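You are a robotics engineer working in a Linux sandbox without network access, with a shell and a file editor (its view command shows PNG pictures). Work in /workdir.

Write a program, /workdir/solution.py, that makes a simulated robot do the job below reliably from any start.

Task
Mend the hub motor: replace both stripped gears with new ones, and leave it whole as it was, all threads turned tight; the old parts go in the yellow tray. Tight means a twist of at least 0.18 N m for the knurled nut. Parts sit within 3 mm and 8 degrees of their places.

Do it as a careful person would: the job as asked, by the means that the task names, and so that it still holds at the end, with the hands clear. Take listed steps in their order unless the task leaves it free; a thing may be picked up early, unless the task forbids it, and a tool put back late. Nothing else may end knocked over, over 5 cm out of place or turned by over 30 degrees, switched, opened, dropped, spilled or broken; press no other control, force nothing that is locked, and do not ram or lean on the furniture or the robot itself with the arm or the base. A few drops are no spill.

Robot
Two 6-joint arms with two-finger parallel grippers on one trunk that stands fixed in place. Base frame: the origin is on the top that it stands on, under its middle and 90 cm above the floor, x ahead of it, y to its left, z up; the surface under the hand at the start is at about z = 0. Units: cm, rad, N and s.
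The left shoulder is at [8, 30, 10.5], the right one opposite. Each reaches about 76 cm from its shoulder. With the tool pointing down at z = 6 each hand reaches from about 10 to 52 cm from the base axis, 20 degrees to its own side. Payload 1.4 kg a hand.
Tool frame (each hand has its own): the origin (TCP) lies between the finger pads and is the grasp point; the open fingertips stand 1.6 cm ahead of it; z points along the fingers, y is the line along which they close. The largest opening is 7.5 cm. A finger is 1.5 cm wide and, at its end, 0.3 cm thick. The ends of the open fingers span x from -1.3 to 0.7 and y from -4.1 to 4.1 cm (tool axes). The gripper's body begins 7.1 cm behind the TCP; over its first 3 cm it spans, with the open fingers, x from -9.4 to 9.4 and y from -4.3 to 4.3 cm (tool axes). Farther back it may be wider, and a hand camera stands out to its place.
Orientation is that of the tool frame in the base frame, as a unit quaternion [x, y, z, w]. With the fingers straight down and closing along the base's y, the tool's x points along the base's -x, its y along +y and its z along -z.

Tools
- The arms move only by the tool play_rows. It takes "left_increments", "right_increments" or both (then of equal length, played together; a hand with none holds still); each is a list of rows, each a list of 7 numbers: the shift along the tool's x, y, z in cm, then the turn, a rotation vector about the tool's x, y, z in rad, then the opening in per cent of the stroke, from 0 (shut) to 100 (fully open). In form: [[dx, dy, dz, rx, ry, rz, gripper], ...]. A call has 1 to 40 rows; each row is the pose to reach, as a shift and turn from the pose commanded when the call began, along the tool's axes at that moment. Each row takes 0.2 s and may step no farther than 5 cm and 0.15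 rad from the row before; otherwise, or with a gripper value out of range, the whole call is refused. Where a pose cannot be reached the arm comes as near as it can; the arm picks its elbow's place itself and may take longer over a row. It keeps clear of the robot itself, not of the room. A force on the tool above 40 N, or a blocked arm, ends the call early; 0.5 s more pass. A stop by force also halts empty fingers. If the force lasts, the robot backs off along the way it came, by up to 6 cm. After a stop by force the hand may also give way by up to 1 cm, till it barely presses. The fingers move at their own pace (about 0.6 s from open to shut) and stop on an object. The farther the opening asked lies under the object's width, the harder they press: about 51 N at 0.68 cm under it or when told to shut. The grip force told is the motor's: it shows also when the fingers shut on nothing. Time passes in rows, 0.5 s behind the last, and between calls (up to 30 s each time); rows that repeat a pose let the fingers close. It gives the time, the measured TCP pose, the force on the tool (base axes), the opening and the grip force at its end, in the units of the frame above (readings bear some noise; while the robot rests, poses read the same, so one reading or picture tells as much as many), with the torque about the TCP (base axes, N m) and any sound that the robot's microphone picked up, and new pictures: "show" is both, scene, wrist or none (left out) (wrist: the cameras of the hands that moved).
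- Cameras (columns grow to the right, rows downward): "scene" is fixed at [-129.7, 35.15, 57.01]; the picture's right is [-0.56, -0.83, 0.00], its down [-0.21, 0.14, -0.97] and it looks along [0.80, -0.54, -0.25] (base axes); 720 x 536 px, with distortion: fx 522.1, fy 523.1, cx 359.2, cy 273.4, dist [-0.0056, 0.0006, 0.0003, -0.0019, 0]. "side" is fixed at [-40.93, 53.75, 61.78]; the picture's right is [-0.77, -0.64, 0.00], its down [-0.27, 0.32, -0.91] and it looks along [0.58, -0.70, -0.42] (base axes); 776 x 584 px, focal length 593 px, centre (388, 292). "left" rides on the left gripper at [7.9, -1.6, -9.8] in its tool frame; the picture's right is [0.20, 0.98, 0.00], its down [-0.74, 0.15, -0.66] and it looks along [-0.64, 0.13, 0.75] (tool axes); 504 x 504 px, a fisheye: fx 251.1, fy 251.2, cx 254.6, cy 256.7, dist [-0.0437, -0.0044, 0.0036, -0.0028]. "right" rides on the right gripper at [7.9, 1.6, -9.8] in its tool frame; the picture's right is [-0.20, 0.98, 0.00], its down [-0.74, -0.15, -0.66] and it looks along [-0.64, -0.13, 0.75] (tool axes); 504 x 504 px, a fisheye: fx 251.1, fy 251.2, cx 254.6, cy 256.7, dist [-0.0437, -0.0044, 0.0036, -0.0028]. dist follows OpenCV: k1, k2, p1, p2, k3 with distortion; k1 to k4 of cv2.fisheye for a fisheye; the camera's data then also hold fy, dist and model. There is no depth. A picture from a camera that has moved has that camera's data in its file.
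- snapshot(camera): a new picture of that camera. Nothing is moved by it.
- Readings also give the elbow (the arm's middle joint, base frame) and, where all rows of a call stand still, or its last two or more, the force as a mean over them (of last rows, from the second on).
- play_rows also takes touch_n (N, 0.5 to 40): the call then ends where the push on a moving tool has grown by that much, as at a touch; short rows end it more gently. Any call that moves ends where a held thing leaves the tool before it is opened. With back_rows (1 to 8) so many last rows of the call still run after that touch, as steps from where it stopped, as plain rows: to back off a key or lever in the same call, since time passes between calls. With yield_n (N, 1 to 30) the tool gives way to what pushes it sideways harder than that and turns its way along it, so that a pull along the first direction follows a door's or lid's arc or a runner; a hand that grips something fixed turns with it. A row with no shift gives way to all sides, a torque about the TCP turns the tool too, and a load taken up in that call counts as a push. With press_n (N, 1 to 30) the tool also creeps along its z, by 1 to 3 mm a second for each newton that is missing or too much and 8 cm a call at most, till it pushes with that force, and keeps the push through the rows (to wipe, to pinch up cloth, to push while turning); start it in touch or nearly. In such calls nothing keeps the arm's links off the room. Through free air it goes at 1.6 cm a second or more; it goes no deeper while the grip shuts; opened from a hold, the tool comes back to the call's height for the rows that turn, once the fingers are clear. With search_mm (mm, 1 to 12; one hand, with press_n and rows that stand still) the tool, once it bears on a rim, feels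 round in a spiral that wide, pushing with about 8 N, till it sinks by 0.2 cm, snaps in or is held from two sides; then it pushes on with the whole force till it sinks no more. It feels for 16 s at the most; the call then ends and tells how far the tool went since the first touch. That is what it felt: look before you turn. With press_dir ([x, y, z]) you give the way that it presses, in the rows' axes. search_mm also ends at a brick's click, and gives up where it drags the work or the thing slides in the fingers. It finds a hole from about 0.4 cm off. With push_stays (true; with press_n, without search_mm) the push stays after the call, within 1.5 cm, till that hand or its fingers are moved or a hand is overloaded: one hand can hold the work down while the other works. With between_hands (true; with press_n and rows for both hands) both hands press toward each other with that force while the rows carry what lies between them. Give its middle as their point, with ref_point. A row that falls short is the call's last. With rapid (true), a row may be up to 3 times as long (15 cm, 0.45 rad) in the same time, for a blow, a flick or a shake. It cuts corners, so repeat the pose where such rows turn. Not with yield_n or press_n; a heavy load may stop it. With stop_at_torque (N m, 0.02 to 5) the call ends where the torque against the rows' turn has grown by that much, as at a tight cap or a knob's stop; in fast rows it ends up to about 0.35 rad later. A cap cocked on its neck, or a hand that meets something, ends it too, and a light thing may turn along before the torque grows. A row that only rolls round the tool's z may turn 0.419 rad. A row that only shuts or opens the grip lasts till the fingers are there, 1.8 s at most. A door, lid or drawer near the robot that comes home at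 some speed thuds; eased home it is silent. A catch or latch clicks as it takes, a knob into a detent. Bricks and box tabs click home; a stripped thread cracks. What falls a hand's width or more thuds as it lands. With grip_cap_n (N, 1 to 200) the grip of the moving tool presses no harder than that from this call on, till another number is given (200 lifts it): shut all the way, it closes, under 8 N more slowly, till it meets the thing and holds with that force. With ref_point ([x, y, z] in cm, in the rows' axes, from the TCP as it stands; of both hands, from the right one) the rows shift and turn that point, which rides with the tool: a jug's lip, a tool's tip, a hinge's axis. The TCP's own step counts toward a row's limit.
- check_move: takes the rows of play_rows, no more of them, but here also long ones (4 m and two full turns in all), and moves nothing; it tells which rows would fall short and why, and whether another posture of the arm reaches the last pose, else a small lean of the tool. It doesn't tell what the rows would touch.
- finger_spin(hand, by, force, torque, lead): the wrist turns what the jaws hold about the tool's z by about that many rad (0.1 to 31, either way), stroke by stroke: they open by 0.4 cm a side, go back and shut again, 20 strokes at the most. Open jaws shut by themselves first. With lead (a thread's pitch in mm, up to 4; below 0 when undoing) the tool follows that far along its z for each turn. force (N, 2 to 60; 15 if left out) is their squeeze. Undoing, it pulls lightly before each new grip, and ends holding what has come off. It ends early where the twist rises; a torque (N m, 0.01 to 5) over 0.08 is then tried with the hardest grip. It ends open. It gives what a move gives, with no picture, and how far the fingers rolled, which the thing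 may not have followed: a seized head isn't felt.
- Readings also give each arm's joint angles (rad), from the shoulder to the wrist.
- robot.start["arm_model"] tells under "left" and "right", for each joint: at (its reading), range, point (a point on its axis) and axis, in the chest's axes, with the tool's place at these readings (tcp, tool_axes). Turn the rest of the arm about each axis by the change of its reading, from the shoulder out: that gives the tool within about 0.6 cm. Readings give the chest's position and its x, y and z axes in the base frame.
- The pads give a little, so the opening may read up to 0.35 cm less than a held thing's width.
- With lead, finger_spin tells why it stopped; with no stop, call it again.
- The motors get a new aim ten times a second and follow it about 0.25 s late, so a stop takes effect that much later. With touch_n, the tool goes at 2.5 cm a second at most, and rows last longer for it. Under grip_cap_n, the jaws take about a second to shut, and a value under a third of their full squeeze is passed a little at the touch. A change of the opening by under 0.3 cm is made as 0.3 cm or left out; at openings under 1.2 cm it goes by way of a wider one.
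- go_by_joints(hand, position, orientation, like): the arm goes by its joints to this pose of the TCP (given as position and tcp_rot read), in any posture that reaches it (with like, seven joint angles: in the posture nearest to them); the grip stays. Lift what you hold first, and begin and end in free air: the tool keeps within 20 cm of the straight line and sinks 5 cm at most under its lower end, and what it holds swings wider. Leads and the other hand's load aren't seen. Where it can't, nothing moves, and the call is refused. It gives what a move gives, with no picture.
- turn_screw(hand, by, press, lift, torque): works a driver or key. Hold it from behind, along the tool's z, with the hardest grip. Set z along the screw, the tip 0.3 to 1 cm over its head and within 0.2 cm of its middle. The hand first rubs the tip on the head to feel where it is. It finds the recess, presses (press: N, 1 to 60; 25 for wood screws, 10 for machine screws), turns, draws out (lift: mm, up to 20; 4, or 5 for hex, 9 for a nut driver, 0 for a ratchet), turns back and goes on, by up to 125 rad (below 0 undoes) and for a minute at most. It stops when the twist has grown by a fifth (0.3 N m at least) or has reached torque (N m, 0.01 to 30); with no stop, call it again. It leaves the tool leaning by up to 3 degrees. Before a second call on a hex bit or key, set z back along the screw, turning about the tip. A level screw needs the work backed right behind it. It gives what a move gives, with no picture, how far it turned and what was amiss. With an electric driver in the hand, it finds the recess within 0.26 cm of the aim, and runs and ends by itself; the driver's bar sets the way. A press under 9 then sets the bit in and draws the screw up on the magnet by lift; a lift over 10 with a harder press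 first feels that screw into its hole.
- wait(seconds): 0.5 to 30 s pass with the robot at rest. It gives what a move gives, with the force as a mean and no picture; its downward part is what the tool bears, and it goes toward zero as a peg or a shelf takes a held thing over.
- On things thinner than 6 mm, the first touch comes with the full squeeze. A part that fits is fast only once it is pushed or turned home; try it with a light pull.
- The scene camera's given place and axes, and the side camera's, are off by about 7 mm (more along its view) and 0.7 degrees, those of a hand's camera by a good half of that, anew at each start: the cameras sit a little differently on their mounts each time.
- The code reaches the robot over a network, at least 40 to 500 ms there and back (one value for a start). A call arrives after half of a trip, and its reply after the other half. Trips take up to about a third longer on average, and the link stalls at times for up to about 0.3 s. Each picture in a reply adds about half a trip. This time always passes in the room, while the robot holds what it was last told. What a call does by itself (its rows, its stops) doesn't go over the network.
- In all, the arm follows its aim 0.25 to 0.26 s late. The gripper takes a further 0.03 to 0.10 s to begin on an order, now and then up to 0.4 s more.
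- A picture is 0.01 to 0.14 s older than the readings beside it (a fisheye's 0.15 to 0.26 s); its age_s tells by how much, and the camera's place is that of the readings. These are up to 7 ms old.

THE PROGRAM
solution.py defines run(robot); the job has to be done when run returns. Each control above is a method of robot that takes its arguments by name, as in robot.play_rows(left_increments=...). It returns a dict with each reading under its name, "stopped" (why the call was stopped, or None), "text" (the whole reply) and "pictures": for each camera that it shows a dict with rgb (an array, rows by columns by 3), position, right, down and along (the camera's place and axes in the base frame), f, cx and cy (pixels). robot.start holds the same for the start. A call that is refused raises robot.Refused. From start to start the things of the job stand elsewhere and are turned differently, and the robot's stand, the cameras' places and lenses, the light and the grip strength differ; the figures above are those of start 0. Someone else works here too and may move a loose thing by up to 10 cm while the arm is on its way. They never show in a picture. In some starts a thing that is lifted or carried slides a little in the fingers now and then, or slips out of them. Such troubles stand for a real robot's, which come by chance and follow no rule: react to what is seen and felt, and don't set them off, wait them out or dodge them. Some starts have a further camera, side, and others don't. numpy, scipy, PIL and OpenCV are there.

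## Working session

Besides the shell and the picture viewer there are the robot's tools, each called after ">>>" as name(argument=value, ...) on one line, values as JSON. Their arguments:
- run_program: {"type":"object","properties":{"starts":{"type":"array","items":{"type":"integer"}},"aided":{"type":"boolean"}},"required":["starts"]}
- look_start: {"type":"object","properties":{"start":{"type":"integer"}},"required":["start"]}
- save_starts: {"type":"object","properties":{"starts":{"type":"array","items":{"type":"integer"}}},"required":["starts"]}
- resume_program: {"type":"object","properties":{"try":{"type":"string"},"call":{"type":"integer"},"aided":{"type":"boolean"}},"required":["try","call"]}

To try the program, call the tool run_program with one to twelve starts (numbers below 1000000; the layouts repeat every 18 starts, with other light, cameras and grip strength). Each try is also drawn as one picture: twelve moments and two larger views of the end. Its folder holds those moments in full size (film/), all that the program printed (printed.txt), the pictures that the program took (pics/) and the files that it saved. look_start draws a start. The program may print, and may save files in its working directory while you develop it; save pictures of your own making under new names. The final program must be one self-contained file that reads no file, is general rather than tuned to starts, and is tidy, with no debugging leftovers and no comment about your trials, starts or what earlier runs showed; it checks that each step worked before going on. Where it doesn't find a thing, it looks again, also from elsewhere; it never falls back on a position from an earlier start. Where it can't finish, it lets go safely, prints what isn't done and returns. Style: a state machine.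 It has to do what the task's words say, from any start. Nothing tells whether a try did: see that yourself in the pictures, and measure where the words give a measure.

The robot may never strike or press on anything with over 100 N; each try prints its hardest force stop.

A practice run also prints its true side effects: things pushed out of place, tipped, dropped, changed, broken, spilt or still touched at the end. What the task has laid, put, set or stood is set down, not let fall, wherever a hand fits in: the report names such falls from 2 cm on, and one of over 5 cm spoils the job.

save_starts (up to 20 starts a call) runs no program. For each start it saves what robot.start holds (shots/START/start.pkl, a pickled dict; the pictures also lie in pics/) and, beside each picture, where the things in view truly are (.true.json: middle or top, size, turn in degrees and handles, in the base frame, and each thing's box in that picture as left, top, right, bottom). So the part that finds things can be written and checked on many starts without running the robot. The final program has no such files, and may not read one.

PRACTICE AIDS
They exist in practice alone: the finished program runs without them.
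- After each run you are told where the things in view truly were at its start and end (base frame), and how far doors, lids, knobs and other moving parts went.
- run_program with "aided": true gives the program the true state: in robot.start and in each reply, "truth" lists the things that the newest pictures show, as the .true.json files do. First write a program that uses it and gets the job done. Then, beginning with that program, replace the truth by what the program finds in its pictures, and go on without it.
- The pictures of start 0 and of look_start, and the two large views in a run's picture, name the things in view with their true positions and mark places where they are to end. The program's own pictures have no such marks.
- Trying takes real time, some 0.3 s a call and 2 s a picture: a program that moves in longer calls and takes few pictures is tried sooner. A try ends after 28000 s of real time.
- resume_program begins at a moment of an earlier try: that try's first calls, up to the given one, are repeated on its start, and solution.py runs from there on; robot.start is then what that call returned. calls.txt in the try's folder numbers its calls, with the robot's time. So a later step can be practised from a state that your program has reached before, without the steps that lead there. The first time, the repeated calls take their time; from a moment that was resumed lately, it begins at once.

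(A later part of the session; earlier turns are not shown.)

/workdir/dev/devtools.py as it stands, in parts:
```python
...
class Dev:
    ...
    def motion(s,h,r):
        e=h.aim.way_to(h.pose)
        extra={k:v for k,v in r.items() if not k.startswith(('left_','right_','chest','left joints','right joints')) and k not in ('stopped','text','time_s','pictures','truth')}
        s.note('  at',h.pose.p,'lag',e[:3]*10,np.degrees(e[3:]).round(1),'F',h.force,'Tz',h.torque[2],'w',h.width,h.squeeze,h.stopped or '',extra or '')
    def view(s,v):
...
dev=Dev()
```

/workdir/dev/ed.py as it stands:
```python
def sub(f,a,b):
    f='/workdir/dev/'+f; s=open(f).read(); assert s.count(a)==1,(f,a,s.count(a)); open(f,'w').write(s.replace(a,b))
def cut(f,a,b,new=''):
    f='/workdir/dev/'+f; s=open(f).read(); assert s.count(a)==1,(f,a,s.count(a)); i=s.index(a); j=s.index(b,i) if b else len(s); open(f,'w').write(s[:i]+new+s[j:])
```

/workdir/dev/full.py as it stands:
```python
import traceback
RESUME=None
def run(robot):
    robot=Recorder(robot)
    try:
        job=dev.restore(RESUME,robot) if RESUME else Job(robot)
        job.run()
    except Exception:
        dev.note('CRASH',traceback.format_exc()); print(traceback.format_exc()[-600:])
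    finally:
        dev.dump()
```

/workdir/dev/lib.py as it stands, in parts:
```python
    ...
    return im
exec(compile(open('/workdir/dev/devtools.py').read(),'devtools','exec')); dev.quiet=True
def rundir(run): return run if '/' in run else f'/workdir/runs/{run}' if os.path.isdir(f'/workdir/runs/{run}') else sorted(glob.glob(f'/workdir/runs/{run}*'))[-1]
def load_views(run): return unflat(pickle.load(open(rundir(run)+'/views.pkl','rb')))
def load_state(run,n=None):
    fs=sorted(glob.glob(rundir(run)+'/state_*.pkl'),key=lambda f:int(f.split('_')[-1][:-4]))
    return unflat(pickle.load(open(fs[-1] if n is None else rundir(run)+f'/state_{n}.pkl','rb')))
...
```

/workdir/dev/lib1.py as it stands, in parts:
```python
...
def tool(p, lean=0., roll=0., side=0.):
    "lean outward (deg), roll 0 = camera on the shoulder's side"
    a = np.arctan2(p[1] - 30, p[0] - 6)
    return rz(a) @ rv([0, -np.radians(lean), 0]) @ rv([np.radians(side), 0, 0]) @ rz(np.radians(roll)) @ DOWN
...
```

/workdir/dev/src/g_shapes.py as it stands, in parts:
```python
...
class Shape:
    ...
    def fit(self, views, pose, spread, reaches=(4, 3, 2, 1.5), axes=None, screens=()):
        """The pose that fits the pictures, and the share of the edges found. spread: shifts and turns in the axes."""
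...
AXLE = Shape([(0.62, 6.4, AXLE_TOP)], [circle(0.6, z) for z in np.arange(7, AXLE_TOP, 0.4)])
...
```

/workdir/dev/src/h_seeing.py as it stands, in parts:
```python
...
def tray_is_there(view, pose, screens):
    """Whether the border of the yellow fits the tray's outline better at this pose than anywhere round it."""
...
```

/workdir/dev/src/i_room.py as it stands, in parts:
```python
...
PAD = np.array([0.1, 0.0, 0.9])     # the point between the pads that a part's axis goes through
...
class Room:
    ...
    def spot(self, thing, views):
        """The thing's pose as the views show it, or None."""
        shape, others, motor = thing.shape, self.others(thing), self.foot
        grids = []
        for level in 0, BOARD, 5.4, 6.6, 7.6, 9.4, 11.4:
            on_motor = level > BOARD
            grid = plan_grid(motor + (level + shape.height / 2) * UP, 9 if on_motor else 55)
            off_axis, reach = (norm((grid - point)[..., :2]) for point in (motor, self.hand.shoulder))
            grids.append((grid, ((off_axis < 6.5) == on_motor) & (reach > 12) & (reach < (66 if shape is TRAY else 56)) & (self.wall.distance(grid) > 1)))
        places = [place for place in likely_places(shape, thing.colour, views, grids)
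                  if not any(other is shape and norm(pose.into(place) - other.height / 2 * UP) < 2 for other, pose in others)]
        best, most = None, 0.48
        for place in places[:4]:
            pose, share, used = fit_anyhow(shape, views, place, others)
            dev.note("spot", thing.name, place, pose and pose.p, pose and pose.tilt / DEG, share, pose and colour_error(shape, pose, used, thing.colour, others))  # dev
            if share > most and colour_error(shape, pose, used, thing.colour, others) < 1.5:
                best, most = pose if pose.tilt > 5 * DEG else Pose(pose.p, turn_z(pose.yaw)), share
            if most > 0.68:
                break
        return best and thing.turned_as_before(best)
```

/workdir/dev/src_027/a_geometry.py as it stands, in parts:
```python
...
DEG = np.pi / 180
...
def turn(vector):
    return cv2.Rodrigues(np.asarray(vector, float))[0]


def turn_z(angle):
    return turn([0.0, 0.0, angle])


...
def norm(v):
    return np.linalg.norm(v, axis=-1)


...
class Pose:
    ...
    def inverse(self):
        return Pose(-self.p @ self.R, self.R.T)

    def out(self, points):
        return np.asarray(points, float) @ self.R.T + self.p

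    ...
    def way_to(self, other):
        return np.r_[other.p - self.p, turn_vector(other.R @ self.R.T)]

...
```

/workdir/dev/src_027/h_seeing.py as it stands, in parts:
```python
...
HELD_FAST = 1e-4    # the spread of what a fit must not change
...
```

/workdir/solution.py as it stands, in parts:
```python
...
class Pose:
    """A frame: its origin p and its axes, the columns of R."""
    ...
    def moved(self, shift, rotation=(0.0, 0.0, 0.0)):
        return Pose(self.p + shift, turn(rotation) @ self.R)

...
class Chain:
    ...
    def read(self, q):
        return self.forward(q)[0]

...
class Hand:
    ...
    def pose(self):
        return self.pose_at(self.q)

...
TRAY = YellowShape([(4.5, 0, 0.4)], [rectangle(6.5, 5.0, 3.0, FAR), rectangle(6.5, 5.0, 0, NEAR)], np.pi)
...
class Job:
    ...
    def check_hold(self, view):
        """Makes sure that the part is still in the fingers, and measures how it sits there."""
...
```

```bash
cd /workdir/dev; cat > p.py <<'EOF'
from ed import *
R='src/i_room.py'
sub(R,"(66 if shape is TRAY else 56)","(68 if shape is TRAY else 50)")
sub(R,"best, most = None, 0.48","best, most = None, 0.58 if shape is TRAY else 0.47")
sub('devtools.py',"h.stopped or '',extra or '')","'dq',((h.order-h.q)*1000).round(1),'q',h.q.round(4).tolist(),h.stopped or '',extra or '')")
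EOF
python p.py; python build.py dev full.py; python -m pyflakes ../solution.py 2>&1 | head; cat > t.py <<'EOF'
from lib import *
import re
for s in (1,2,13,17):
    run=f'027_start{s}'; V=load_views(run); L=open(rundir(run)+'/dev.txt').read().splitlines()
    states=sorted(int(f.split('_')[-1][:-4]) for f in glob.glob(rundir(run)+'/state_*.pkl'))
    for l in L:
        m=re.match(r'\[(\d+) \d+s\] confirm (yellow tray) ',l)
        if not m: continue
        n=int(m[1]); v=[v for v in V if v.call==n][0]; job=load_state(run,max(k for k in states if k<=n))
        if job.tray.pose is None: continue
        print(s,tray_is_there(v,job.tray.pose,[]),tray_is_there(v,job.tray.pose.moved([3,3,0]),[]))
# slid search offline
run='027_start16'; V=load_views(run); L=open(rundir(run)+'/dev.txt').read().splitlines()
job=load_state(run); job.grips=lambda p:True
import time
for l in L:
    m=re.match(r'\[(\d+) \d+s\] hold ([a-z ]+) \[.*\] (\S+) pad \[(.*)\]',l)
    if m and int(m[1])<135:
        v=[v for v in V if v.call==int(m[1])][0]; part=getattr(job,m[2]); job.part=part
        for slide in ([0,0,0],[0,0,-.4],[.3,0,0]):
            up=v.tool.R.T; job.hold=Pose(PAD+slide,up)@Pose(-np.array(m[4].split(),float))
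            t=time.time(); job.check_hold(v)
EOF
python t.py | cut -c1-150
```

```text
python3.13: No module named pyflakes
tray? 0.859409082346949 [[0.  0.5 0. ]]
tray? 0.8541216874987351 [[-3.  -2.5  0. ]]
1 True False
tray? 0.8032669140275117 [[0. 0. 0.]]
tray? 0.8746978483051834 [[-3. -3.  0.]]
1 True False
tray? 0.8037388066577305 [[-0.5  0.   0. ]]
tray? 0.7817301972542402 [[-3. -3.  0.]]
2 True False
tray? 0.8886337280273436 [[0. 0. 0.]]
tray? 0.8879298867339298 [[-3. -3.  0.]]
2 True False
tray? 0.8610216913996516 [[-0.5  0.5  0. ]]
tray? 0.8614646239601886 [[-3.5 -2.5  0. ]]
13 True False
tray? 0.9036882825466017 [[0.  0.5 0. ]]
tray? 0.92750873687161 [[-3.  -2.5  0. ]]
13 True False
tray? 0.7623994615342882 [[0.  0.5 0. ]]
tray? 0.7622741905418602 [[-2.5 -2.5  0. ]]
17 True False
tray? 0.836059701853785 [[0.  0.5 0. ]]
tray? 0.847025382086403 [[-3. -3.  0.]]
17 True False
hold nut [-1.91 -0.23 -0.03 -0.7  -0.21  0.  ] 0.5952380952380952 pad [-0.05 -0.09  0.74]
hold nut [ 1.22 -0.68  0.44 -0.43  1.72  0.  ] 0.5 pad [0.09 0.18 0.4 ]
slid? 0.0 0.6744186046511628 [-3.85 -0.34 -1.02 -0.12  1.09 -0.01]
hold nut [-3.85 -0.34 -1.02 -0.12  1.09 -0.01] 0.6744186046511628 pad [-0.   -0.01  0.65]
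hold nut [-1.97  0.26  0.06  0.2   0.58 -0.  ] 0.5853658536585366 pad [-0.11  0.    0.76]
slid? 0.375 0.6585365853658537 [-2.17  0.39  4.43  0.    1.71  0.  ]
hold nut [-2.17  0.39  4.43  0.    1.71  0.  ] 0.6585365853658537 pad [-0.14 -0.02  0.79]
slid? 0.0 0.5853658536585366 [-4.97  0.26  0.06  0.2   0.58 -0.  ]
hold nut [-4.97  0.26  0.06  0.2   0.58 -0.  ] 0.5853658536585366 pad [-0.11  0.    0.76]
slid? 0.3157894736842105 0.5128205128205128 [-1.75  0.16  2.28 -0.24  0.27  0.  ]
hold spacer [-1.75  0.16  2.28 -0.24  0.27  0.  ] 0.5128205128205128 pad [-0.25  0.16  0.9 ]
slid? 0.3783783783783784 0.47368421052631576 [-0.8  -0.1   5.08  0.12  0.52 -0.  ]
hold spacer [-0.54  0.27 -0.02 -0.12  0.99  0.  ] 0.3783783783783784 pad [-0.13  0.05  0.28]
slid? 0.0 0.5641025641025641 [-5.51  0.23  2.83  0.51 -7.68 -0.05]
hold spacer [-5.51  0.23  2.83  0.51 -7.68 -0.05] 0.5641025641025641 pad [-0.22  0.11  0.99]
hold spacer [-0.24  0.9   0.1   0.37  1.94 -0.  ] 0.5675675675675675 pad [-0.11 -0.03  0.69]
slid? 0.0 0.5945945945945946 [-1.06  1.07  5.05  0.24  1.37 -0.  ]
hold spacer [-1.06  1.07  5.05  0.24  1.37 -0.  ] 0.5945945945945946 pad [-0.19 -0.06  0.78]
slid? 0.358974358974359 0.5675675675675675 [-3.24  0.9   0.1   0.37  1.94 -0.  ]
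hold spacer [-3.24  0.9   0.1   0.37  1.94 -0.  ] 0.5675675675675675 pad [-0.11 -0.03  0.69]
```

```bash
cd /workdir/dev; cat > t.py <<'EOF'
from lib import *
import re,collections
res=collections.defaultdict(list)
for s in (2,5,7,15,16,17):
  run=f'027_start{s}'; V=load_views(run); L=open(rundir(run)+'/dev.txt').read().splitlines()
  job=load_state(run)
  for i,l in enumerate(L):
    m=re.match(r'\[(\d+) \d+s\] hold ([a-z ]+) \[.*\] (\S+) pad \[(.*)\]',l)
    if not m or ' down ' in L[i+1] or m[2] in('cover','stripped gear'): continue
    v=[v for v in V if v.call==int(m[1])][0]; part={'new gear':job.new[0]}.get(m[2]) or getattr(job,m[2]); sh=part.shape
    spread = [0.15, 0.08, 0.05, 0.02, 0.04, 0.1 if sh.period else HELD_FAST]; sc=[(AXLE,job.axle.pose)]
    P=Pose(v.tool.out(PAD)-np.array(m[4].split(),float))
    if sh.period: continue
    best=max((sh.fit([v],Pose(v.tool.out(PAD),turn_z(y))@Pose(-np.array(m[4].split(),float)),spread,axes=v.tool.R,screens=sc) for y in np.arange(0,6.28,.5)),key=lambda f:f[1])
    pose,share=sh.fit([v],best[0],spread,axes=v.tool.R,screens=sc); hold=v.tool.inverse()@pose
    fs=[sh.fit([v],v.tool@Pose(PAD+[x,0,z],turn([0,a,0]))@Pose(-PAD)@hold,spread,axes=v.tool.R,screens=sc) for x,z,a in itertools.product((-0.3, 0, 0.3), (0, 0.25, 0.5), (-0.2, 0, 0.2))]
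    far=[(f[1]-share,norm(f[0].p-pose.p)*10,pose.way_to(f[0])[3:]) for f in fs if norm(f[0].p-pose.p)>.12 or norm(pose.way_to(f[0])[3:5])>.1]
    d=max(far,key=lambda f:f[0]); res[m[2]].append((round(d[0],2),round(d[1],1),round(norm(d[2])/DEG),round(share,2)))
for k,r in res.items(): print(k,len(r),[tuple(map(float,x)) for x in sorted(r)[-8:]])
EOF
python t.py | cut -c1-400
```

```text
nut 30 [(0.02, 2.3, 1.0, 0.66), (0.02, 3.0, 2.0, 0.52), (0.04, 3.3, 4.0, 0.65), (0.04, 6.1, 5.0, 0.48), (0.05, 2.3, 1.0, 0.64), (0.05, 2.8, 2.0, 0.68), (0.07, 3.0, 1.0, 0.45), (0.08, 3.0, 2.0, 0.59)]
spacer 32 [(0.07, 3.7, 8.0, 0.54), (0.08, 3.5, 6.0, 0.46), (0.08, 5.2, 3.0, 0.64), (0.08, 5.7, 1.0, 0.6), (0.09, 2.7, 1.0, 0.58), (0.11, 5.5, 1.0, 0.58), (0.13, 2.9, 1.0, 0.61), (0.18, 2.5, 1.0, 0.64)]
```

>>> run_program(starts=[3,6,8,11,14,19,20,27,34,38,52,56])

```text
start 3: the program ran to its end; ended at 878 s after 472 calls; force stops 0; side effects: none; picture: runs/028_start3/film.png
truly, at the start (base frame, cm): planet gear middle [21.1, 20.7, 2.2], turned -162.0 degrees; planet gear middle [29.2, 16.6, 2.2], turned 6.0 degrees; motor cover middle [31.8, 6.3, 8.6], turned -90.0 degrees; seal spacer middle [31.8, 6.3, 10.9], turned -90.0 degrees; knurled nut middle [31.8, 6.3, 11.9], turned -90.0 degrees; yellow tray top [36.2, -21.1, 1.6], turned -90.0 degrees; scrap tray middle [36.2, -21.1, 2.7], turned -90.0 degrees; crimp press sliding table middle [54.0, -36.0, 3.8], slid to 12.0 (shut 0.0, open 12.0); wheel hub bearing middle [32.0, -47.0, 4.1], slid to 0.0 (shut 0.0, open 0.7); wheel hub middle [32.0, -47.0, 1.9], turned 0.0 degrees; motor shell middle [31.8, 6.3, 7.3], turned -90.0 degrees; programmer speed limit dial middle [59.5, -12.2, 6.6], turned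 to 0.0 degrees (shut 0.0, open 120.0); crimp press ram middle [66.5, -36.0, 16.7], slid to -0.0 (shut 0.0, open 3.6); pack charger mode dial middle [58.8, 25.3, 7.4], turned to 0.0 degrees (shut 0.0, open 120.0); pack charger start button middle [57.7, 18.3, 6.2], slid to -0.0 (shut 0.0, open 0.3); wheel hub bearing middle [26.0, -56.0, 4.1], slid to 0.0 (shut 0.0, open 0.7)
truly, at the end (base frame, cm): planet gear middle [29.2, 7.9, 6.4], turned -168.0 degrees; planet gear middle [34.4, 7.7, 6.4], turned 38.0 degrees; motor cover middle [31.7, 6.3, 8.6], turned -91.0 degrees; seal spacer middle [31.7, 6.3, 10.9], turned -91.0 degrees; knurled nut middle [31.8, 6.3, 11.9], turned -111.0 degrees; stripped gear middle [37.6, -20.0, 2.6], turned 27.0 degrees; stripped gear middle [37.4, -25.0, 2.6], turned -83.0 degrees; yellow tray top [36.2, -21.1, 1.6], turned -90.0 degrees; wheel hub bearing middle [32.0, -47.0, 4.1], slid to 0.0 (shut 0.0, open 0.7); wheel hub middle [32.0, -47.0, 1.9], turned 0.0 degrees; scrap tray middle [36.2, -21.1, 2.7], turned -90.0 degrees; wheel hub bearing middle [26.0, -56.0, 4.1], slid to 0.0 (shut 0.0, open 0.7); crimp press sliding table middle [54.0, -36.0, 3.8], slid to 12.0 (shut 0.0, open 12.0); wheel hub middle [26.0, -56.0, 1.9], turned 0.0 degrees; motor shell middle [31.8, 6.3, 7.3], turned -91.0 degrees; pack charger mode dial middle [58.8, 25.3, 7.4], turned to 0.0 degrees (shut 0.0, open 120.0)
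truly, parts that move: crimp press sliding table slides from 0 (shut) to 120 (open) mm: 120 at the start, 120 to 120 on the way, 120 at the end; wheel hub bearing slides from 0 (shut) to 7 (open) mm: 0 at the start, 0 to 0 on the way, 0 at the end; programmer speed limit dial turns from 0 (shut) to 120 (open) degrees: 0 at the start, 0 to 0 on the way, 0 at the end; crimp press ram slides from 0 (shut) to 36 (open) mm: -0 at the start, -0 to -0 on the way, -0 at the end; pack charger mode dial turns from 0 (shut) to 120 (open) degrees: 0 at the start, 0 to 0 on the way, 0 at the end; pack charger start button slides from 0 (shut) to 3 (open) mm: -0 at the start, -0 to -0 on the way, -0 at the end; load tester load button slides from 0 (shut) to 3 (open) mm: -0 at the start, -0 to -0 on the way, -0 at the end; bearing press sliding table slides from 0 (shut) to 120 (open) mm: 120 at the start, 120 to 120 on the way, 120 at the end
The motor is mended.

start 6: the program ran to its end; ended at 971 s after 469 calls; force stops 0; side effects: none; picture: runs/028_start6/film.png
truly, at the start (base frame, cm): planet gear middle [26.5, 15.7, 2.2], turned -17.0 degrees; planet gear middle [33.8, 16.4, 2.2], turned -93.0 degrees; motor cover middle [31.8, 6.3, 8.6], turned -90.0 degrees; seal spacer middle [31.8, 6.3, 10.9], turned -90.0 degrees; knurled nut middle [31.8, 6.3, 11.9], turned -90.0 degrees; yellow tray top [36.2, -21.1, 1.6], turned -90.0 degrees; scrap tray middle [36.2, -21.1, 2.7], turned -90.0 degrees; crimp press sliding table middle [54.0, -36.0, 3.8], slid to 12.0 (shut 0.0, open 12.0); wheel hub bearing middle [32.0, -47.0, 4.1], slid to 0.0 (shut 0.0, open 0.7); programmer start button middle [56.0, -18.2, 4.8], slid to -0.0 (shut 0.0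, open 0.3); wheel hub middle [32.0, -47.0, 1.9], turned 0.0 degrees; motor shell middle [31.8, 6.3, 7.3], turned -90.0 degrees; programmer speed limit dial middle [59.5, -12.2, 6.6], turned to 0.0 degrees (shut 0.0, open 120.0); crimp press ram middle [66.5, -36.0, 16.7], slid to -0.0 (shut 0.0, open 3.6); pack charger mode dial middle [58.8, 25.3, 7.4], turned to 0.0 degrees (shut 0.0, open 120.0); pack charger start button middle [57.7, 18.3, 6.2], slid to -0.0 (shut 0.0, open 0.3)
truly, at the end (base frame, cm): planet gear middle [34.4, 7.7, 6.4], turned -14.0 degrees; planet gear middle [29.2, 7.8, 6.4], turned -117.0 degrees; motor cover middle [31.7, 6.3, 8.6], turned -91.0 degrees; seal spacer middle [31.8, 6.3, 10.9], turned -96.0 degrees; knurled nut middle [31.8, 6.3, 11.9], turned -68.0 degrees; stripped gear middle [36.8, -20.4, 2.6], turned 4.0 degrees; stripped gear middle [35.7, -25.0, 2.6], turned -76.0 degrees; yellow tray top [36.2, -21.1, 1.6], turned -90.0 degrees; wheel hub bearing middle [32.0, -47.0, 4.1], slid to 0.0 (shut 0.0, open 0.7); wheel hub middle [32.0, -47.0, 1.9], turned 0.0 degrees; scrap tray middle [36.2, -21.1, 2.7], turned -90.0 degrees; wheel hub bearing middle [26.0, -56.0, 4.1], slid to 0.0 (shut 0.0, open 0.7); crimp press sliding table middle [54.0, -36.0, 3.8], slid to 12.0 (shut 0.0, open 12.0); motor shell middle [31.8, 6.3, 7.3], turned -91.0 degrees; wheel hub middle [26.0, -56.0, 1.9], turned 0.0 degrees; pack charger mode dial middle [58.8, 25.3, 7.4], turned to 0.0 degrees (shut 0.0, open 120.0)
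truly, parts that move: crimp press sliding table slides from 0 (shut) to 120 (open) mm: 120 at the start, 120 to 120 on the way, 120 at the end; wheel hub bearing slides from 0 (shut) to 7 (open) mm: 0 at the start, 0 to 0 on the way, 0 at the end; programmer start button slides from 0 (shut) to 3 (open) mm: -0 at the start, -0 to -0 on the way, -0 at the end; programmer speed limit dial turns from 0 (shut) to 120 (open) degrees: 0 at the start, 0 to 0 on the way, 0 at the end; crimp press ram slides from 0 (shut) to 36 (open) mm: -0 at the start, -0 to -0 on the way, -0 at the end; pack charger mode dial turns from 0 (shut) to 120 (open) degrees: 0 at the start, 0 to 0 on the way, 0 at the end; pack charger start button slides from 0 (shut) to 3 (open) mm: -0 at the start, -0 to -0 on the way, -0 at the end; load tester load button slides from 0 (shut) to 3 (open) mm: -0 at the start, -0 to -0 on the way, -0 at the end
The motor is mended.

start 8: the program ran to its end; ended at 1014 s after 469 calls; force stops 0; side effects: none; picture: runs/028_start8/film.png
truly, at the start (base frame, cm): planet gear middle [22.2, 21.5, 2.2], turned -32.0 degrees; planet gear middle [30.2, 16.7, 2.2], turned -76.0 degrees; motor cover middle [31.8, 6.3, 8.6], turned -90.0 degrees; seal spacer middle [31.8, 6.3, 10.9], turned -90.0 degrees; knurled nut middle [31.8, 6.3, 11.9], turned -90.0 degrees; yellow tray top [36.2, -21.1, 1.6], turned -90.0 degrees; scrap tray middle [36.2, -21.1, 2.7], turned -90.0 degrees; crimp press sliding table middle [54.0, -36.0, 3.8], slid to 12.0 (shut 0.0, open 12.0); wheel hub bearing middle [32.0, -47.0, 4.1], slid to 0.0 (shut 0.0, open 0.7); programmer start button middle [56.0, -18.2, 4.8], slid to -0.0 (shut 0.0, open 0.3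); wheel hub middle [32.0, -47.0, 1.9], turned 0.0 degrees; motor shell middle [31.8, 6.3, 7.3], turned -90.0 degrees; programmer speed limit dial middle [59.5, -12.2, 6.6], turned to 0.0 degrees (shut 0.0, open 120.0); crimp press ram middle [66.5, -36.0, 16.7], slid to -0.0 (shut 0.0, open 3.6); pack charger mode dial middle [58.8, 25.3, 7.4], turned to 0.0 degrees (shut 0.0, open 120.0); pack charger start button middle [57.7, 18.3, 6.2], slid to -0.0 (shut 0.0, open 0.3)
truly, at the end (base frame, cm): planet gear middle [29.1, 7.8, 6.4], turned -115.0 degrees; motor cover middle [31.7, 6.3, 8.6], turned -91.0 degrees; seal spacer middle [31.7, 6.4, 10.9], turned -90.0 degrees; knurled nut middle [31.7, 6.3, 11.9], turned -65.0 degrees; stripped gear middle [36.3, -19.6, 2.6], turned 16.0 degrees; stripped gear middle [36.5, -24.2, 2.6], turned -75.0 degrees; yellow tray top [36.2, -21.1, 1.6], turned -90.0 degrees; wheel hub bearing middle [32.0, -47.0, 4.1], slid to 0.0 (shut 0.0, open 0.7); wheel hub middle [32.0, -47.0, 1.9], turned 0.0 degrees; scrap tray middle [36.2, -21.1, 2.7], turned -90.0 degrees; wheel hub bearing middle [26.0, -56.0, 4.1], slid to 0.0 (shut 0.0, open 0.7); crimp press sliding table middle [54.0, -36.0, 3.8], slid to 12.0 (shut 0.0, open 12.0); motor shell middle [31.7, 6.3, 7.3], turned -90.0 degrees; wheel hub middle [26.0, -56.0, 1.9], turned 0.0 degrees; pack charger start button middle [57.7, 18.3, 6.2], slid to -0.0 (shut 0.0, open 0.3); motor leaflet middle [48.2, 3.0, 14.9], turned -90.0 degrees
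truly, parts that move: crimp press sliding table slides from 0 (shut) to 120 (open) mm: 120 at the start, 120 to 120 on the way, 120 at the end; wheel hub bearing slides from 0 (shut) to 7 (open) mm: 0 at the start, 0 to 0 on the way, 0 at the end; programmer start button slides from 0 (shut) to 3 (open) mm: -0 at the start, -0 to -0 on the way, -0 at the end; programmer speed limit dial turns from 0 (shut) to 120 (open) degrees: 0 at the start, 0 to 0 on the way, 0 at the end; crimp press ram slides from 0 (shut) to 36 (open) mm: -0 at the start, -0 to -0 on the way, -0 at the end; pack charger mode dial turns from 0 (shut) to 120 (open) degrees: 0 at the start, 0 to 0 on the way, 0 at the end; pack charger start button slides from 0 (shut) to 3 (open) mm: -0 at the start, -0 to -0 on the way, -0 at the end; service bench left top drawer slides from 0 (shut) to 368 (open) mm: 0 at the start, 0 to 0 on the way, 0 at the end
The motor is mended.

start 11: the program ran to its end; ended at 918 s after 471 calls; force stops 0; side effects: none; picture: runs/028_start11/film.png
truly, at the start (base frame, cm): planet gear middle [25.9, 22.0, 2.2], turned 172.0 degrees; planet gear middle [20.8, 12.4, 2.2], turned -65.0 degrees; motor cover middle [31.8, 6.3, 8.6], turned -90.0 degrees; seal spacer middle [31.8, 6.3, 10.9], turned -90.0 degrees; knurled nut middle [31.8, 6.3, 11.9], turned -90.0 degrees; yellow tray top [36.2, -21.1, 1.6], turned -90.0 degrees; scrap tray middle [36.2, -21.1, 2.7], turned -90.0 degrees; crimp press sliding table middle [54.0, -36.0, 3.8], slid to 12.0 (shut 0.0, open 12.0); wheel hub bearing middle [32.0, -47.0, 4.1], slid to 0.0 (shut 0.0, open 0.7); programmer start button middle [56.0, -18.2, 4.8], slid to -0.0 (shut 0.0, open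 0.3); wheel hub middle [32.0, -47.0, 1.9], turned 0.0 degrees; motor shell middle [31.8, 6.3, 7.3], turned -90.0 degrees; programmer speed limit dial middle [59.5, -12.2, 6.6], turned to 0.0 degrees (shut 0.0, open 120.0); crimp press ram middle [66.5, -36.0, 16.7], slid to -0.0 (shut 0.0, open 3.6); pack charger mode dial middle [58.8, 25.3, 7.4], turned to 0.0 degrees (shut 0.0, open 120.0); wheel hub bearing middle [26.0, -56.0, 4.1], slid to 0.0 (shut 0.0, open 0.7)
truly, at the end (base frame, cm): planet gear middle [29.2, 7.9, 6.4], turned -65.0 degrees; motor cover middle [31.7, 6.3, 8.6], turned -92.0 degrees; seal spacer middle [31.7, 6.3, 10.9], turned -92.0 degrees; knurled nut middle [31.8, 6.3, 11.9], turned -112.0 degrees; stripped gear middle [37.6, -20.5, 2.6], turned 16.0 degrees; stripped gear middle [36.4, -25.4, 2.6], turned -78.0 degrees; yellow tray top [36.2, -21.1, 1.6], turned -90.0 degrees; wheel hub bearing middle [32.0, -47.0, 4.1], slid to 0.0 (shut 0.0, open 0.7); wheel hub middle [32.0, -47.0, 1.9], turned 0.0 degrees; scrap tray middle [36.2, -21.1, 2.7], turned -90.0 degrees; crimp press sliding table middle [54.0, -36.0, 3.8], slid to 12.0 (shut 0.0, open 12.0); wheel hub bearing middle [26.0, -56.0, 4.1], slid to 0.0 (shut 0.0, open 0.7); motor shell middle [31.8, 6.3, 7.3], turned -91.0 degrees; wheel hub middle [26.0, -56.0, 1.9], turned 0.0 degrees; pack charger mode dial middle [58.8, 25.3, 7.4], turned to 0.0 degrees (shut 0.0, open 120.0); programmer start button middle [56.0, -18.2, 4.8], slid to -0.0 (shut 0.0, open 0.3)
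truly, parts that move: crimp press sliding table slides from 0 (shut) to 120 (open) mm: 120 at the start, 120 to 120 on the way, 120 at the end; wheel hub bearing slides from 0 (shut) to 7 (open) mm: 0 at the start, 0 to 0 on the way, 0 at the end; programmer start button slides from 0 (shut) to 3 (open) mm: -0 at the start, -0 to -0 on the way, -0 at the end; programmer speed limit dial turns from 0 (shut) to 120 (open) degrees: 0 at the start, 0 to 0 on the way, 0 at the end; crimp press ram slides from 0 (shut) to 36 (open) mm: -0 at the start, -0 to -0 on the way, -0 at the end; pack charger mode dial turns from 0 (shut) to 120 (open) degrees: 0 at the start, 0 to 0 on the way, 0 at the end; pack charger start button slides from 0 (shut) to 3 (open) mm: -0 at the start, -0 to -0 on the way, -0 at the end; load tester load button slides from 0 (shut) to 3 (open) mm: -0 at the start, -0 to -0 on the way, -0 at the end
The motor is mended.

start 14: the program ran to its end; ended at 914 s after 475 calls; force stops 0; side effects: none; picture: runs/028_start14/film.png
truly, at the start (base frame, cm): planet gear middle [22.6, 14.7, 2.2], turned 98.0 degrees; planet gear middle [28.7, 22.3, 2.2], turned -35.0 degrees; motor cover middle [31.8, 6.3, 8.6], turned -90.0 degrees; seal spacer middle [31.8, 6.3, 10.9], turned -90.0 degrees; knurled nut middle [31.8, 6.3, 11.9], turned -90.0 degrees; yellow tray top [36.2, -21.1, 1.6], turned -90.0 degrees; scrap tray middle [36.2, -21.1, 2.7], turned -90.0 degrees; crimp press sliding table middle [54.0, -36.0, 3.8], slid to 12.0 (shut 0.0, open 12.0); wheel hub bearing middle [32.0, -47.0, 4.1], slid to 0.0 (shut 0.0, open 0.7); wheel hub middle [32.0, -47.0, 1.9], turned 0.0 degrees; motor shell middle [31.8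, 6.3, 7.3], turned -90.0 degrees; crimp press ram middle [66.5, -36.0, 16.7], slid to -0.0 (shut 0.0, open 3.6); pack charger mode dial middle [58.8, 25.3, 7.4], turned to 0.0 degrees (shut 0.0, open 120.0); wheel hub bearing middle [26.0, -56.0, 4.1], slid to 0.0 (shut 0.0, open 0.7); wheel hub middle [26.0, -56.0, 1.9], turned 0.0 degrees; motor leaflet middle [48.2, 3.0, 14.9], turned -90.0 degrees
truly, at the end (base frame, cm): planet gear middle [34.3, 7.8, 6.4], turned 166.0 degrees; motor cover middle [31.7, 6.3, 8.6], turned -92.0 degrees; seal spacer middle [31.7, 6.3, 10.9], turned -93.0 degrees; knurled nut middle [31.8, 6.3, 11.9], turned -120.0 degrees; stripped gear middle [37.3, -19.5, 2.6], turned 28.0 degrees; stripped gear middle [37.6, -24.2, 2.6], turned -74.0 degrees; yellow tray top [36.2, -21.1, 1.6], turned -90.0 degrees; wheel hub bearing middle [32.0, -47.0, 4.1], slid to 0.0 (shut 0.0, open 0.7); wheel hub middle [32.0, -47.0, 1.9], turned 0.0 degrees; scrap tray middle [36.2, -21.1, 2.7], turned -90.0 degrees; wheel hub bearing middle [26.0, -56.0, 4.1], slid to 0.0 (shut 0.0, open 0.7); crimp press sliding table middle [54.0, -36.0, 3.8], slid to 12.0 (shut 0.0, open 12.0); motor shell middle [31.8, 6.3, 7.3], turned -91.0 degrees; wheel hub middle [26.0, -56.0, 1.9], turned 0.0 degrees; pack charger mode dial middle [58.8, 25.3, 7.4], turned to 0.0 degrees (shut 0.0, open 120.0); motor leaflet middle [48.2, 3.0, 14.9], turned -90.0 degrees
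truly, parts that move: crimp press sliding table slides from 0 (shut) to 120 (open) mm: 120 at the start, 120 to 120 on the way, 120 at the end; wheel hub bearing slides from 0 (shut) to 7 (open) mm: 0 at the start, 0 to 0 on the way, 0 at the end; crimp press ram slides from 0 (shut) to 36 (open) mm: -0 at the start, -0 to -0 on the way, -0 at the end; pack charger mode dial turns from 0 (shut) to 120 (open) degrees: 0 at the start, 0 to 0 on the way, 0 at the end; service bench left top drawer slides from 0 (shut) to 368 (open) mm: 0 at the start, 0 to 0 on the way, 0 at the end; load tester load button slides from 0 (shut) to 3 (open) mm: -0 at the start, -0 to -0 on the way, -0 at the end; pack charger start button slides from 0 (shut) to 3 (open) mm: -0 at the start, -0 to -0 on the way, -0 at the end; bearing press sliding table slides from 0 (shut) to 120 (open) mm: 120 at the start, 120 to 120 on the way, 120 at the end
The motor is mended.

start 19: the program ran to its end; ended at 924 s after 473 calls; force stops 0; side effects: none; picture: runs/028_start19/film.png
truly, at the start (base frame, cm): planet gear middle [20.5, 17.4, 2.2], turned -88.0 degrees; planet gear middle [23.3, 26.3, 1.0], turned -117.0 degrees; motor cover middle [31.8, 6.3, 8.6], turned -90.0 degrees; seal spacer middle [31.8, 6.3, 10.9], turned -90.0 degrees; knurled nut middle [31.8, 6.3, 11.9], turned -90.0 degrees; yellow tray top [36.2, -21.1, 1.6], turned -90.0 degrees; scrap tray middle [36.2, -21.1, 2.7], turned -90.0 degrees; crimp press sliding table middle [54.0, -36.0, 3.8], slid to 12.0 (shut 0.0, open 12.0); wheel hub bearing middle [32.0, -47.0, 4.1], slid to 0.0 (shut 0.0, open 0.7); wheel hub middle [32.0, -47.0, 1.9], turned 0.0 degrees; motor shell middle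 [31.8, 6.3, 7.3], turned -90.0 degrees; crimp press ram middle [66.5, -36.0, 16.7], slid to -0.0 (shut 0.0, open 3.6); pack charger mode dial middle [58.8, 25.3, 7.4], turned to 0.0 degrees (shut 0.0, open 120.0); wheel hub bearing middle [26.0, -56.0, 4.1], slid to 0.0 (shut 0.0, open 0.7); motor leaflet middle [48.2, 3.0, 14.9], turned -90.0 degrees; motor repair board middle [31.4, -1.9, 1.4], turned -90.0 degrees
truly, at the end (base frame, cm): planet gear middle [34.3, 7.8, 6.4], turned -14.0 degrees; planet gear middle [29.2, 7.8, 6.4], turned -143.0 degrees; motor cover middle [31.7, 6.3, 8.6], turned -91.0 degrees; seal spacer middle [31.8, 6.4, 10.9], turned -92.0 degrees; knurled nut middle [31.8, 6.3, 11.9], turned -91.0 degrees; stripped gear middle [36.7, -19.2, 2.6], turned 20.0 degrees; stripped gear middle [36.7, -23.7, 2.6], turned -79.0 degrees; yellow tray top [36.2, -21.1, 1.6], turned -90.0 degrees; wheel hub bearing middle [32.0, -47.0, 4.1], slid to 0.0 (shut 0.0, open 0.7); wheel hub middle [32.0, -47.0, 1.9], turned 0.0 degrees; scrap tray middle [36.2, -21.1, 2.7], turned -90.0 degrees; crimp press sliding table middle [54.0, -36.0, 3.8], slid to 12.0 (shut 0.0, open 12.0); wheel hub bearing middle [26.0, -56.0, 4.1], slid to 0.0 (shut 0.0, open 0.7); motor shell middle [31.8, 6.3, 7.3], turned -91.0 degrees; wheel hub middle [26.0, -56.0, 1.9], turned 0.0 degrees; pack charger mode dial middle [58.8, 25.3, 7.4], turned to 0.0 degrees (shut 0.0, open 120.0)
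truly, parts that move: crimp press sliding table slides from 0 (shut) to 120 (open) mm: 120 at the start, 120 to 120 on the way, 120 at the end; wheel hub bearing slides from 0 (shut) to 7 (open) mm: 0 at the start, 0 to 0 on the way, 0 at the end; crimp press ram slides from 0 (shut) to 36 (open) mm: -0 at the start, -0 to -0 on the way, -0 at the end; pack charger mode dial turns from 0 (shut) to 120 (open) degrees: 0 at the start, 0 to 0 on the way, 0 at the end; bearing press sliding table slides from 0 (shut) to 120 (open) mm: 120 at the start, 120 to 120 on the way, 120 at the end; load tester load button slides from 0 (shut) to 3 (open) mm: -0 at the start, -0 to -0 on the way, -0 at the end; service bench left top drawer slides from 0 (shut) to 368 (open) mm: 0 at the start, 0 to 0 on the way, 0 at the end; pack charger start button slides from 0 (shut) to 3 (open) mm: -0 at the start, -0 to -0 on the way, -0 at the end
The motor is mended.

start 20: the program ran to its end; ended at 994 s after 465 calls; force stops 0; side effects: none; picture: runs/028_start20/film.png
truly, at the start (base frame, cm): planet gear middle [22.1, 16.7, 2.2], turned 19.0 degrees; planet gear middle [30.6, 15.6, 2.2], turned -65.0 degrees; motor cover middle [31.8, 6.3, 8.6], turned -90.0 degrees; seal spacer middle [31.8, 6.3, 10.9], turned -90.0 degrees; knurled nut middle [31.8, 6.3, 11.9], turned -90.0 degrees; yellow tray top [36.2, -21.1, 1.6], turned -90.0 degrees; scrap tray middle [36.2, -21.1, 2.7], turned -90.0 degrees; crimp press sliding table middle [54.0, -36.0, 3.8], slid to 12.0 (shut 0.0, open 12.0); wheel hub bearing middle [32.0, -47.0, 4.1], slid to 0.0 (shut 0.0, open 0.7); wheel hub middle [32.0, -47.0, 1.9], turned 0.0 degrees; motor shell middle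 [31.8, 6.3, 7.3], turned -90.0 degrees; programmer speed limit dial middle [59.5, -12.2, 6.6], turned to 0.0 degrees (shut 0.0, open 120.0); crimp press ram middle [66.5, -36.0, 16.7], slid to -0.0 (shut 0.0, open 3.6); pack charger mode dial middle [58.8, 25.3, 7.4], turned to 0.0 degrees (shut 0.0, open 120.0); pack charger start button middle [57.7, 18.3, 6.2], slid to -0.0 (shut 0.0, open 0.3); wheel hub bearing middle [26.0, -56.0, 4.1], slid to 0.0 (shut 0.0, open 0.7)
truly, at the end (base frame, cm): planet gear middle [29.2, 7.8, 6.4], turned 39.0 degrees; planet gear middle [34.4, 7.8, 6.4], turned -41.0 degrees; motor cover middle [31.7, 6.4, 8.6], turned -91.0 degrees; seal spacer middle [31.8, 6.3, 10.9], turned -92.0 degrees; knurled nut middle [31.8, 6.3, 11.9], turned -105.0 degrees; stripped gear middle [38.1, -19.7, 2.6], turned 25.0 degrees; stripped gear middle [35.2, -17.9, 2.6], turned -50.0 degrees; yellow tray top [36.2, -21.1, 1.6], turned -90.0 degrees; wheel hub bearing middle [32.0, -47.0, 4.1], slid to 0.0 (shut 0.0, open 0.7); wheel hub middle [32.0, -47.0, 1.9], turned 0.0 degrees; scrap tray middle [36.2, -21.1, 2.7], turned -90.0 degrees; wheel hub bearing middle [26.0, -56.0, 4.1], slid to 0.0 (shut 0.0, open 0.7); crimp press sliding table middle [54.0, -36.0, 3.8], slid to 12.0 (shut 0.0, open 12.0); wheel hub middle [26.0, -56.0, 1.9], turned 0.0 degrees; motor shell middle [31.8, 6.3, 7.3], turned -91.0 degrees; pack charger mode dial middle [58.8, 25.3, 7.4], turned to 0.0 degrees (shut 0.0, open 120.0)
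truly, parts that move: crimp press sliding table slides from 0 (shut) to 120 (open) mm: 120 at the start, 120 to 120 on the way, 120 at the end; wheel hub bearing slides from 0 (shut) to 7 (open) mm: 0 at the start, 0 to 0 on the way, 0 at the end; programmer speed limit dial turns from 0 (shut) to 120 (open) degrees: 0 at the start, 0 to 0 on the way, 0 at the end; crimp press ram slides from 0 (shut) to 36 (open) mm: -0 at the start, -0 to -0 on the way, -0 at the end; pack charger mode dial turns from 0 (shut) to 120 (open) degrees: 0 at the start, 0 to 0 on the way, 0 at the end; pack charger start button slides from 0 (shut) to 3 (open) mm: -0 at the start, -0 to -0 on the way, -0 at the end; load tester load button slides from 0 (shut) to 3 (open) mm: -0 at the start, -0 to -0 on the way, -0 at the end; bearing press sliding table slides from 0 (shut) to 120 (open) mm: 120 at the start, 120 to 120 on the way, 120 at the end
The motor is mended.

start 27: the program ran to its end; ended at 915 s after 474 calls; force stops 0; side effects: none; picture: runs/028_start27/film.png
truly, at the start (base frame, cm): planet gear middle [25.8, 26.2, 1.0], turned 134.0 degrees; planet gear middle [21.6, 16.1, 2.2], turned 41.0 degrees; motor cover middle [31.8, 6.3, 8.6], turned -90.0 degrees; seal spacer middle [31.8, 6.3, 10.9], turned -90.0 degrees; knurled nut middle [31.8, 6.3, 11.9], turned -90.0 degrees; yellow tray top [36.2, -21.1, 1.6], turned -90.0 degrees; scrap tray middle [36.2, -21.1, 2.7], turned -90.0 degrees; crimp press sliding table middle [54.0, -36.0, 3.8], slid to 12.0 (shut 0.0, open 12.0); wheel hub bearing middle [32.0, -47.0, 4.1], slid to 0.0 (shut 0.0, open 0.7); wheel hub middle [32.0, -47.0, 1.9], turned 0.0 degrees; motor shell middle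 [31.8, 6.3, 7.3], turned -90.0 degrees; programmer speed limit dial middle [59.5, -12.2, 6.6], turned to 0.0 degrees (shut 0.0, open 120.0); crimp press ram middle [66.5, -36.0, 16.7], slid to -0.0 (shut 0.0, open 3.6); wheel hub bearing middle [26.0, -56.0, 4.1], slid to 0.0 (shut 0.0, open 0.7); motor leaflet middle [48.2, 3.0, 14.9], turned -90.0 degrees; motor repair board middle [31.4, -1.9, 1.4], turned -90.0 degrees
truly, at the end (base frame, cm): planet gear middle [34.4, 7.8, 6.4], turned 115.0 degrees; motor cover middle [31.7, 6.3, 8.6], turned -81.0 degrees; seal spacer middle [31.8, 6.3, 10.9], turned -82.0 degrees; knurled nut middle [31.8, 6.3, 11.9], turned -101.0 degrees; stripped gear middle [36.8, -20.8, 2.6], turned -8.0 degrees; stripped gear middle [34.8, -24.9, 2.6], turned -80.0 degrees; yellow tray top [36.2, -21.1, 1.6], turned -90.0 degrees; wheel hub bearing middle [32.0, -47.0, 4.1], slid to 0.0 (shut 0.0, open 0.7); wheel hub middle [32.0, -47.0, 1.9], turned 0.0 degrees; scrap tray middle [36.2, -21.1, 2.7], turned -90.0 degrees; wheel hub bearing middle [26.0, -56.0, 4.1], slid to 0.0 (shut 0.0, open 0.7); crimp press sliding table middle [54.0, -36.0, 3.8], slid to 12.0 (shut 0.0, open 12.0); wheel hub middle [26.0, -56.0, 1.9], turned 0.0 degrees; motor shell middle [31.8, 6.3, 7.3], turned -90.0 degrees; pack charger mode dial middle [58.8, 25.3, 7.4], turned to 0.0 degrees (shut 0.0, open 120.0); motor leaflet middle [48.2, 3.0, 14.9], turned -90.0 degrees
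truly, parts that move: crimp press sliding table slides from 0 (shut) to 120 (open) mm: 120 at the start, 120 to 120 on the way, 120 at the end; wheel hub bearing slides from 0 (shut) to 7 (open) mm: 0 at the start, 0 to 0 on the way, 0 at the end; programmer speed limit dial turns from 0 (shut) to 120 (open) degrees: 0 at the start, 0 to 0 on the way, 0 at the end; crimp press ram slides from 0 (shut) to 36 (open) mm: -0 at the start, -0 to -0 on the way, -0 at the end; pack charger mode dial turns from 0 (shut) to 120 (open) degrees: 0 at the start, 0 to 0 on the way, 0 at the end; load tester load button slides from 0 (shut) to 3 (open) mm: -0 at the start, -0 to -0 on the way, -0 at the end; bearing press sliding table slides from 0 (shut) to 120 (open) mm: 120 at the start, 120 to 120 on the way, 120 at the end; service bench left top drawer slides from 0 (shut) to 368 (open) mm: 0 at the start, 0 to 0 on the way, 0 at the end
The motor is mended.

start 34: the program ran to its end; ended at 978 s after 485 calls; force stops 0; side effects: none; picture: runs/028_start34/film.png
truly, at the start (base frame, cm): planet gear middle [29.9, 18.5, 2.2], turned 100.0 degrees; planet gear middle [34.8, 15.4, 2.2], turned -77.0 degrees; motor cover middle [31.8, 6.3, 8.6], turned -90.0 degrees; seal spacer middle [31.8, 6.3, 10.9], turned -90.0 degrees; knurled nut middle [31.8, 6.3, 11.9], turned -90.0 degrees; yellow tray top [36.2, -21.1, 1.6], turned -90.0 degrees; scrap tray middle [36.2, -21.1, 2.7], turned -90.0 degrees; crimp press sliding table middle [54.0, -36.0, 3.8], slid to 12.0 (shut 0.0, open 12.0); wheel hub bearing middle [32.0, -47.0, 4.1], slid to 0.0 (shut 0.0, open 0.7); programmer start button middle [56.0, -18.2, 4.8], slid to -0.0 (shut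 0.0, open 0.3); wheel hub middle [32.0, -47.0, 1.9], turned 0.0 degrees; motor shell middle [31.8, 6.3, 7.3], turned -90.0 degrees; programmer speed limit dial middle [59.5, -12.2, 6.6], turned to 0.0 degrees (shut 0.0, open 120.0); crimp press ram middle [66.5, -36.0, 16.7], slid to -0.0 (shut 0.0, open 3.6); pack charger mode dial middle [58.8, 25.3, 7.4], turned to 0.0 degrees (shut 0.0, open 120.0); pack charger start button middle [57.7, 18.3, 6.2], slid to -0.0 (shut 0.0, open 0.3)
truly, at the end (base frame, cm): planet gear middle [34.4, 7.8, 6.4], turned 143.0 degrees; planet gear middle [29.2, 7.9, 6.4], turned -93.0 degrees; motor cover middle [31.7, 6.4, 8.6], turned -90.0 degrees; seal spacer middle [31.7, 6.3, 10.9], turned -90.0 degrees; knurled nut middle [31.8, 6.3, 11.9], turned -111.0 degrees; stripped gear middle [36.4, -19.5, 2.6], turned 21.0 degrees; stripped gear middle [36.6, -24.0, 2.6], turned -72.0 degrees; yellow tray top [36.2, -21.1, 1.6], turned -90.0 degrees; wheel hub bearing middle [32.0, -47.0, 4.1], slid to 0.0 (shut 0.0, open 0.7); wheel hub middle [32.0, -47.0, 1.9], turned 0.0 degrees; scrap tray middle [36.2, -21.1, 2.7], turned -90.0 degrees; wheel hub bearing middle [26.0, -56.0, 4.1], slid to 0.0 (shut 0.0, open 0.7); crimp press sliding table middle [54.0, -36.0, 3.8], slid to 12.0 (shut 0.0, open 12.0); motor shell middle [31.8, 6.3, 7.3], turned -91.0 degrees; wheel hub middle [26.0, -56.0, 1.9], turned 0.0 degrees; pack charger start button middle [57.7, 18.3, 6.2], slid to -0.0 (shut 0.0, open 0.3)
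truly, parts that move: crimp press sliding table slides from 0 (shut) to 120 (open) mm: 120 at the start, 120 to 120 on the way, 120 at the end; wheel hub bearing slides from 0 (shut) to 7 (open) mm: 0 at the start, 0 to 0 on the way, 0 at the end; programmer start button slides from 0 (shut) to 3 (open) mm: -0 at the start, -0 to -0 on the way, -0 at the end; programmer speed limit dial turns from 0 (shut) to 120 (open) degrees: 0 at the start, 0 to 0 on the way, 0 at the end; crimp press ram slides from 0 (shut) to 36 (open) mm: -0 at the start, -0 to -0 on the way, -0 at the end; pack charger mode dial turns from 0 (shut) to 120 (open) degrees: 0 at the start, 0 to 0 on the way, 0 at the end; pack charger start button slides from 0 (shut) to 3 (open) mm: -0 at the start, -0 to -0 on the way, -0 at the end; load tester load button slides from 0 (shut) to 3 (open) mm: -0 at the start, -0 to -0 on the way, -0 at the end
The motor is mended.

start 38: the program ran to its end; ended at 1183 s after 637 calls; force stops 0; side effects: none; picture: runs/028_start38/film.png
truly, at the start (base frame, cm): planet gear middle [22.1, 16.7, 2.2], turned 19.0 degrees; planet gear middle [30.6, 15.6, 2.2], turned -65.0 degrees; motor cover middle [31.8, 6.3, 8.6], turned -90.0 degrees; seal spacer middle [31.8, 6.3, 10.9], turned -90.0 degrees; knurled nut middle [31.8, 6.3, 11.9], turned -90.0 degrees; yellow tray top [36.2, -21.1, 1.6], turned -90.0 degrees; scrap tray middle [36.2, -21.1, 2.7], turned -90.0 degrees; crimp press sliding table middle [54.0, -36.0, 3.8], slid to 12.0 (shut 0.0, open 12.0); wheel hub bearing middle [32.0, -47.0, 4.1], slid to 0.0 (shut 0.0, open 0.7); programmer start button middle [56.0, -18.2, 4.8], slid to -0.0 (shut 0.0, open 0.3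); wheel hub middle [32.0, -47.0, 1.9], turned 0.0 degrees; motor shell middle [31.8, 6.3, 7.3], turned -90.0 degrees; programmer speed limit dial middle [59.5, -12.2, 6.6], turned to 0.0 degrees (shut 0.0, open 120.0); crimp press ram middle [66.5, -36.0, 16.7], slid to -0.0 (shut 0.0, open 3.6); pack charger mode dial middle [58.8, 25.3, 7.4], turned to 0.0 degrees (shut 0.0, open 120.0); pack charger start button middle [57.7, 18.3, 6.2], slid to -0.0 (shut 0.0, open 0.3)
truly, at the end (base frame, cm): planet gear middle [34.4, 7.8, 6.4], turned 89.0 degrees; planet gear middle [29.2, 7.9, 6.4], turned -142.0 degrees; motor cover middle [31.7, 6.3, 8.6], turned -89.0 degrees; seal spacer middle [31.8, 6.3, 10.9], turned -92.0 degrees; knurled nut middle [31.8, 6.3, 11.9], turned -123.0 degrees; stripped gear middle [36.7, -18.7, 2.6], turned 44.0 degrees; stripped gear middle [37.3, -24.9, 2.6], turned -78.0 degrees; yellow tray top [36.2, -21.1, 1.6], turned -90.0 degrees; wheel hub bearing middle [32.0, -47.0, 4.1], slid to 0.0 (shut 0.0, open 0.7); wheel hub middle [32.0, -47.0, 1.9], turned 0.0 degrees; scrap tray middle [36.2, -21.1, 2.7], turned -90.0 degrees; wheel hub bearing middle [26.0, -56.0, 4.1], slid to 0.0 (shut 0.0, open 0.7); crimp press sliding table middle [54.0, -36.0, 3.8], slid to 12.0 (shut 0.0, open 12.0); wheel hub middle [26.0, -56.0, 1.9], turned 0.0 degrees; motor shell middle [31.8, 6.3, 7.3], turned -91.0 degrees; pack charger mode dial middle [58.8, 25.3, 7.4], turned to 0.0 degrees (shut 0.0, open 120.0)
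truly, parts that move: crimp press sliding table slides from 0 (shut) to 120 (open) mm: 120 at the start, 120 to 120 on the way, 120 at the end; wheel hub bearing slides from 0 (shut) to 7 (open) mm: 0 at the start, 0 to 0 on the way, 0 at the end; programmer start button slides from 0 (shut) to 3 (open) mm: -0 at the start, -0 to -0 on the way, -0 at the end; programmer speed limit dial turns from 0 (shut) to 120 (open) degrees: 0 at the start, 0 to 0 on the way, 0 at the end; crimp press ram slides from 0 (shut) to 36 (open) mm: -0 at the start, -0 to -0 on the way, -0 at the end; pack charger mode dial turns from 0 (shut) to 120 (open) degrees: 0 at the start, 0 to 0 on the way, 0 at the end; pack charger start button slides from 0 (shut) to 3 (open) mm: -0 at the start, -0 to -0 on the way, -0 at the end; load tester load button slides from 0 (shut) to 3 (open) mm: -0 at the start, -0 to -0 on the way, -0 at the end
Setback: the cover is not where it was
Setback: the cover is not where it was
Setback: the cover is not where it was
Setback: the cover is not where it was
Setback: the cover is not where it was
Setback: the cover is not where it was
Setback: the nut is not where it was
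The motor is mended.

start 52: the program ran to its end; ended at 869 s after 468 calls; force stops 0; side effects: none; picture: runs/028_start52/film.png
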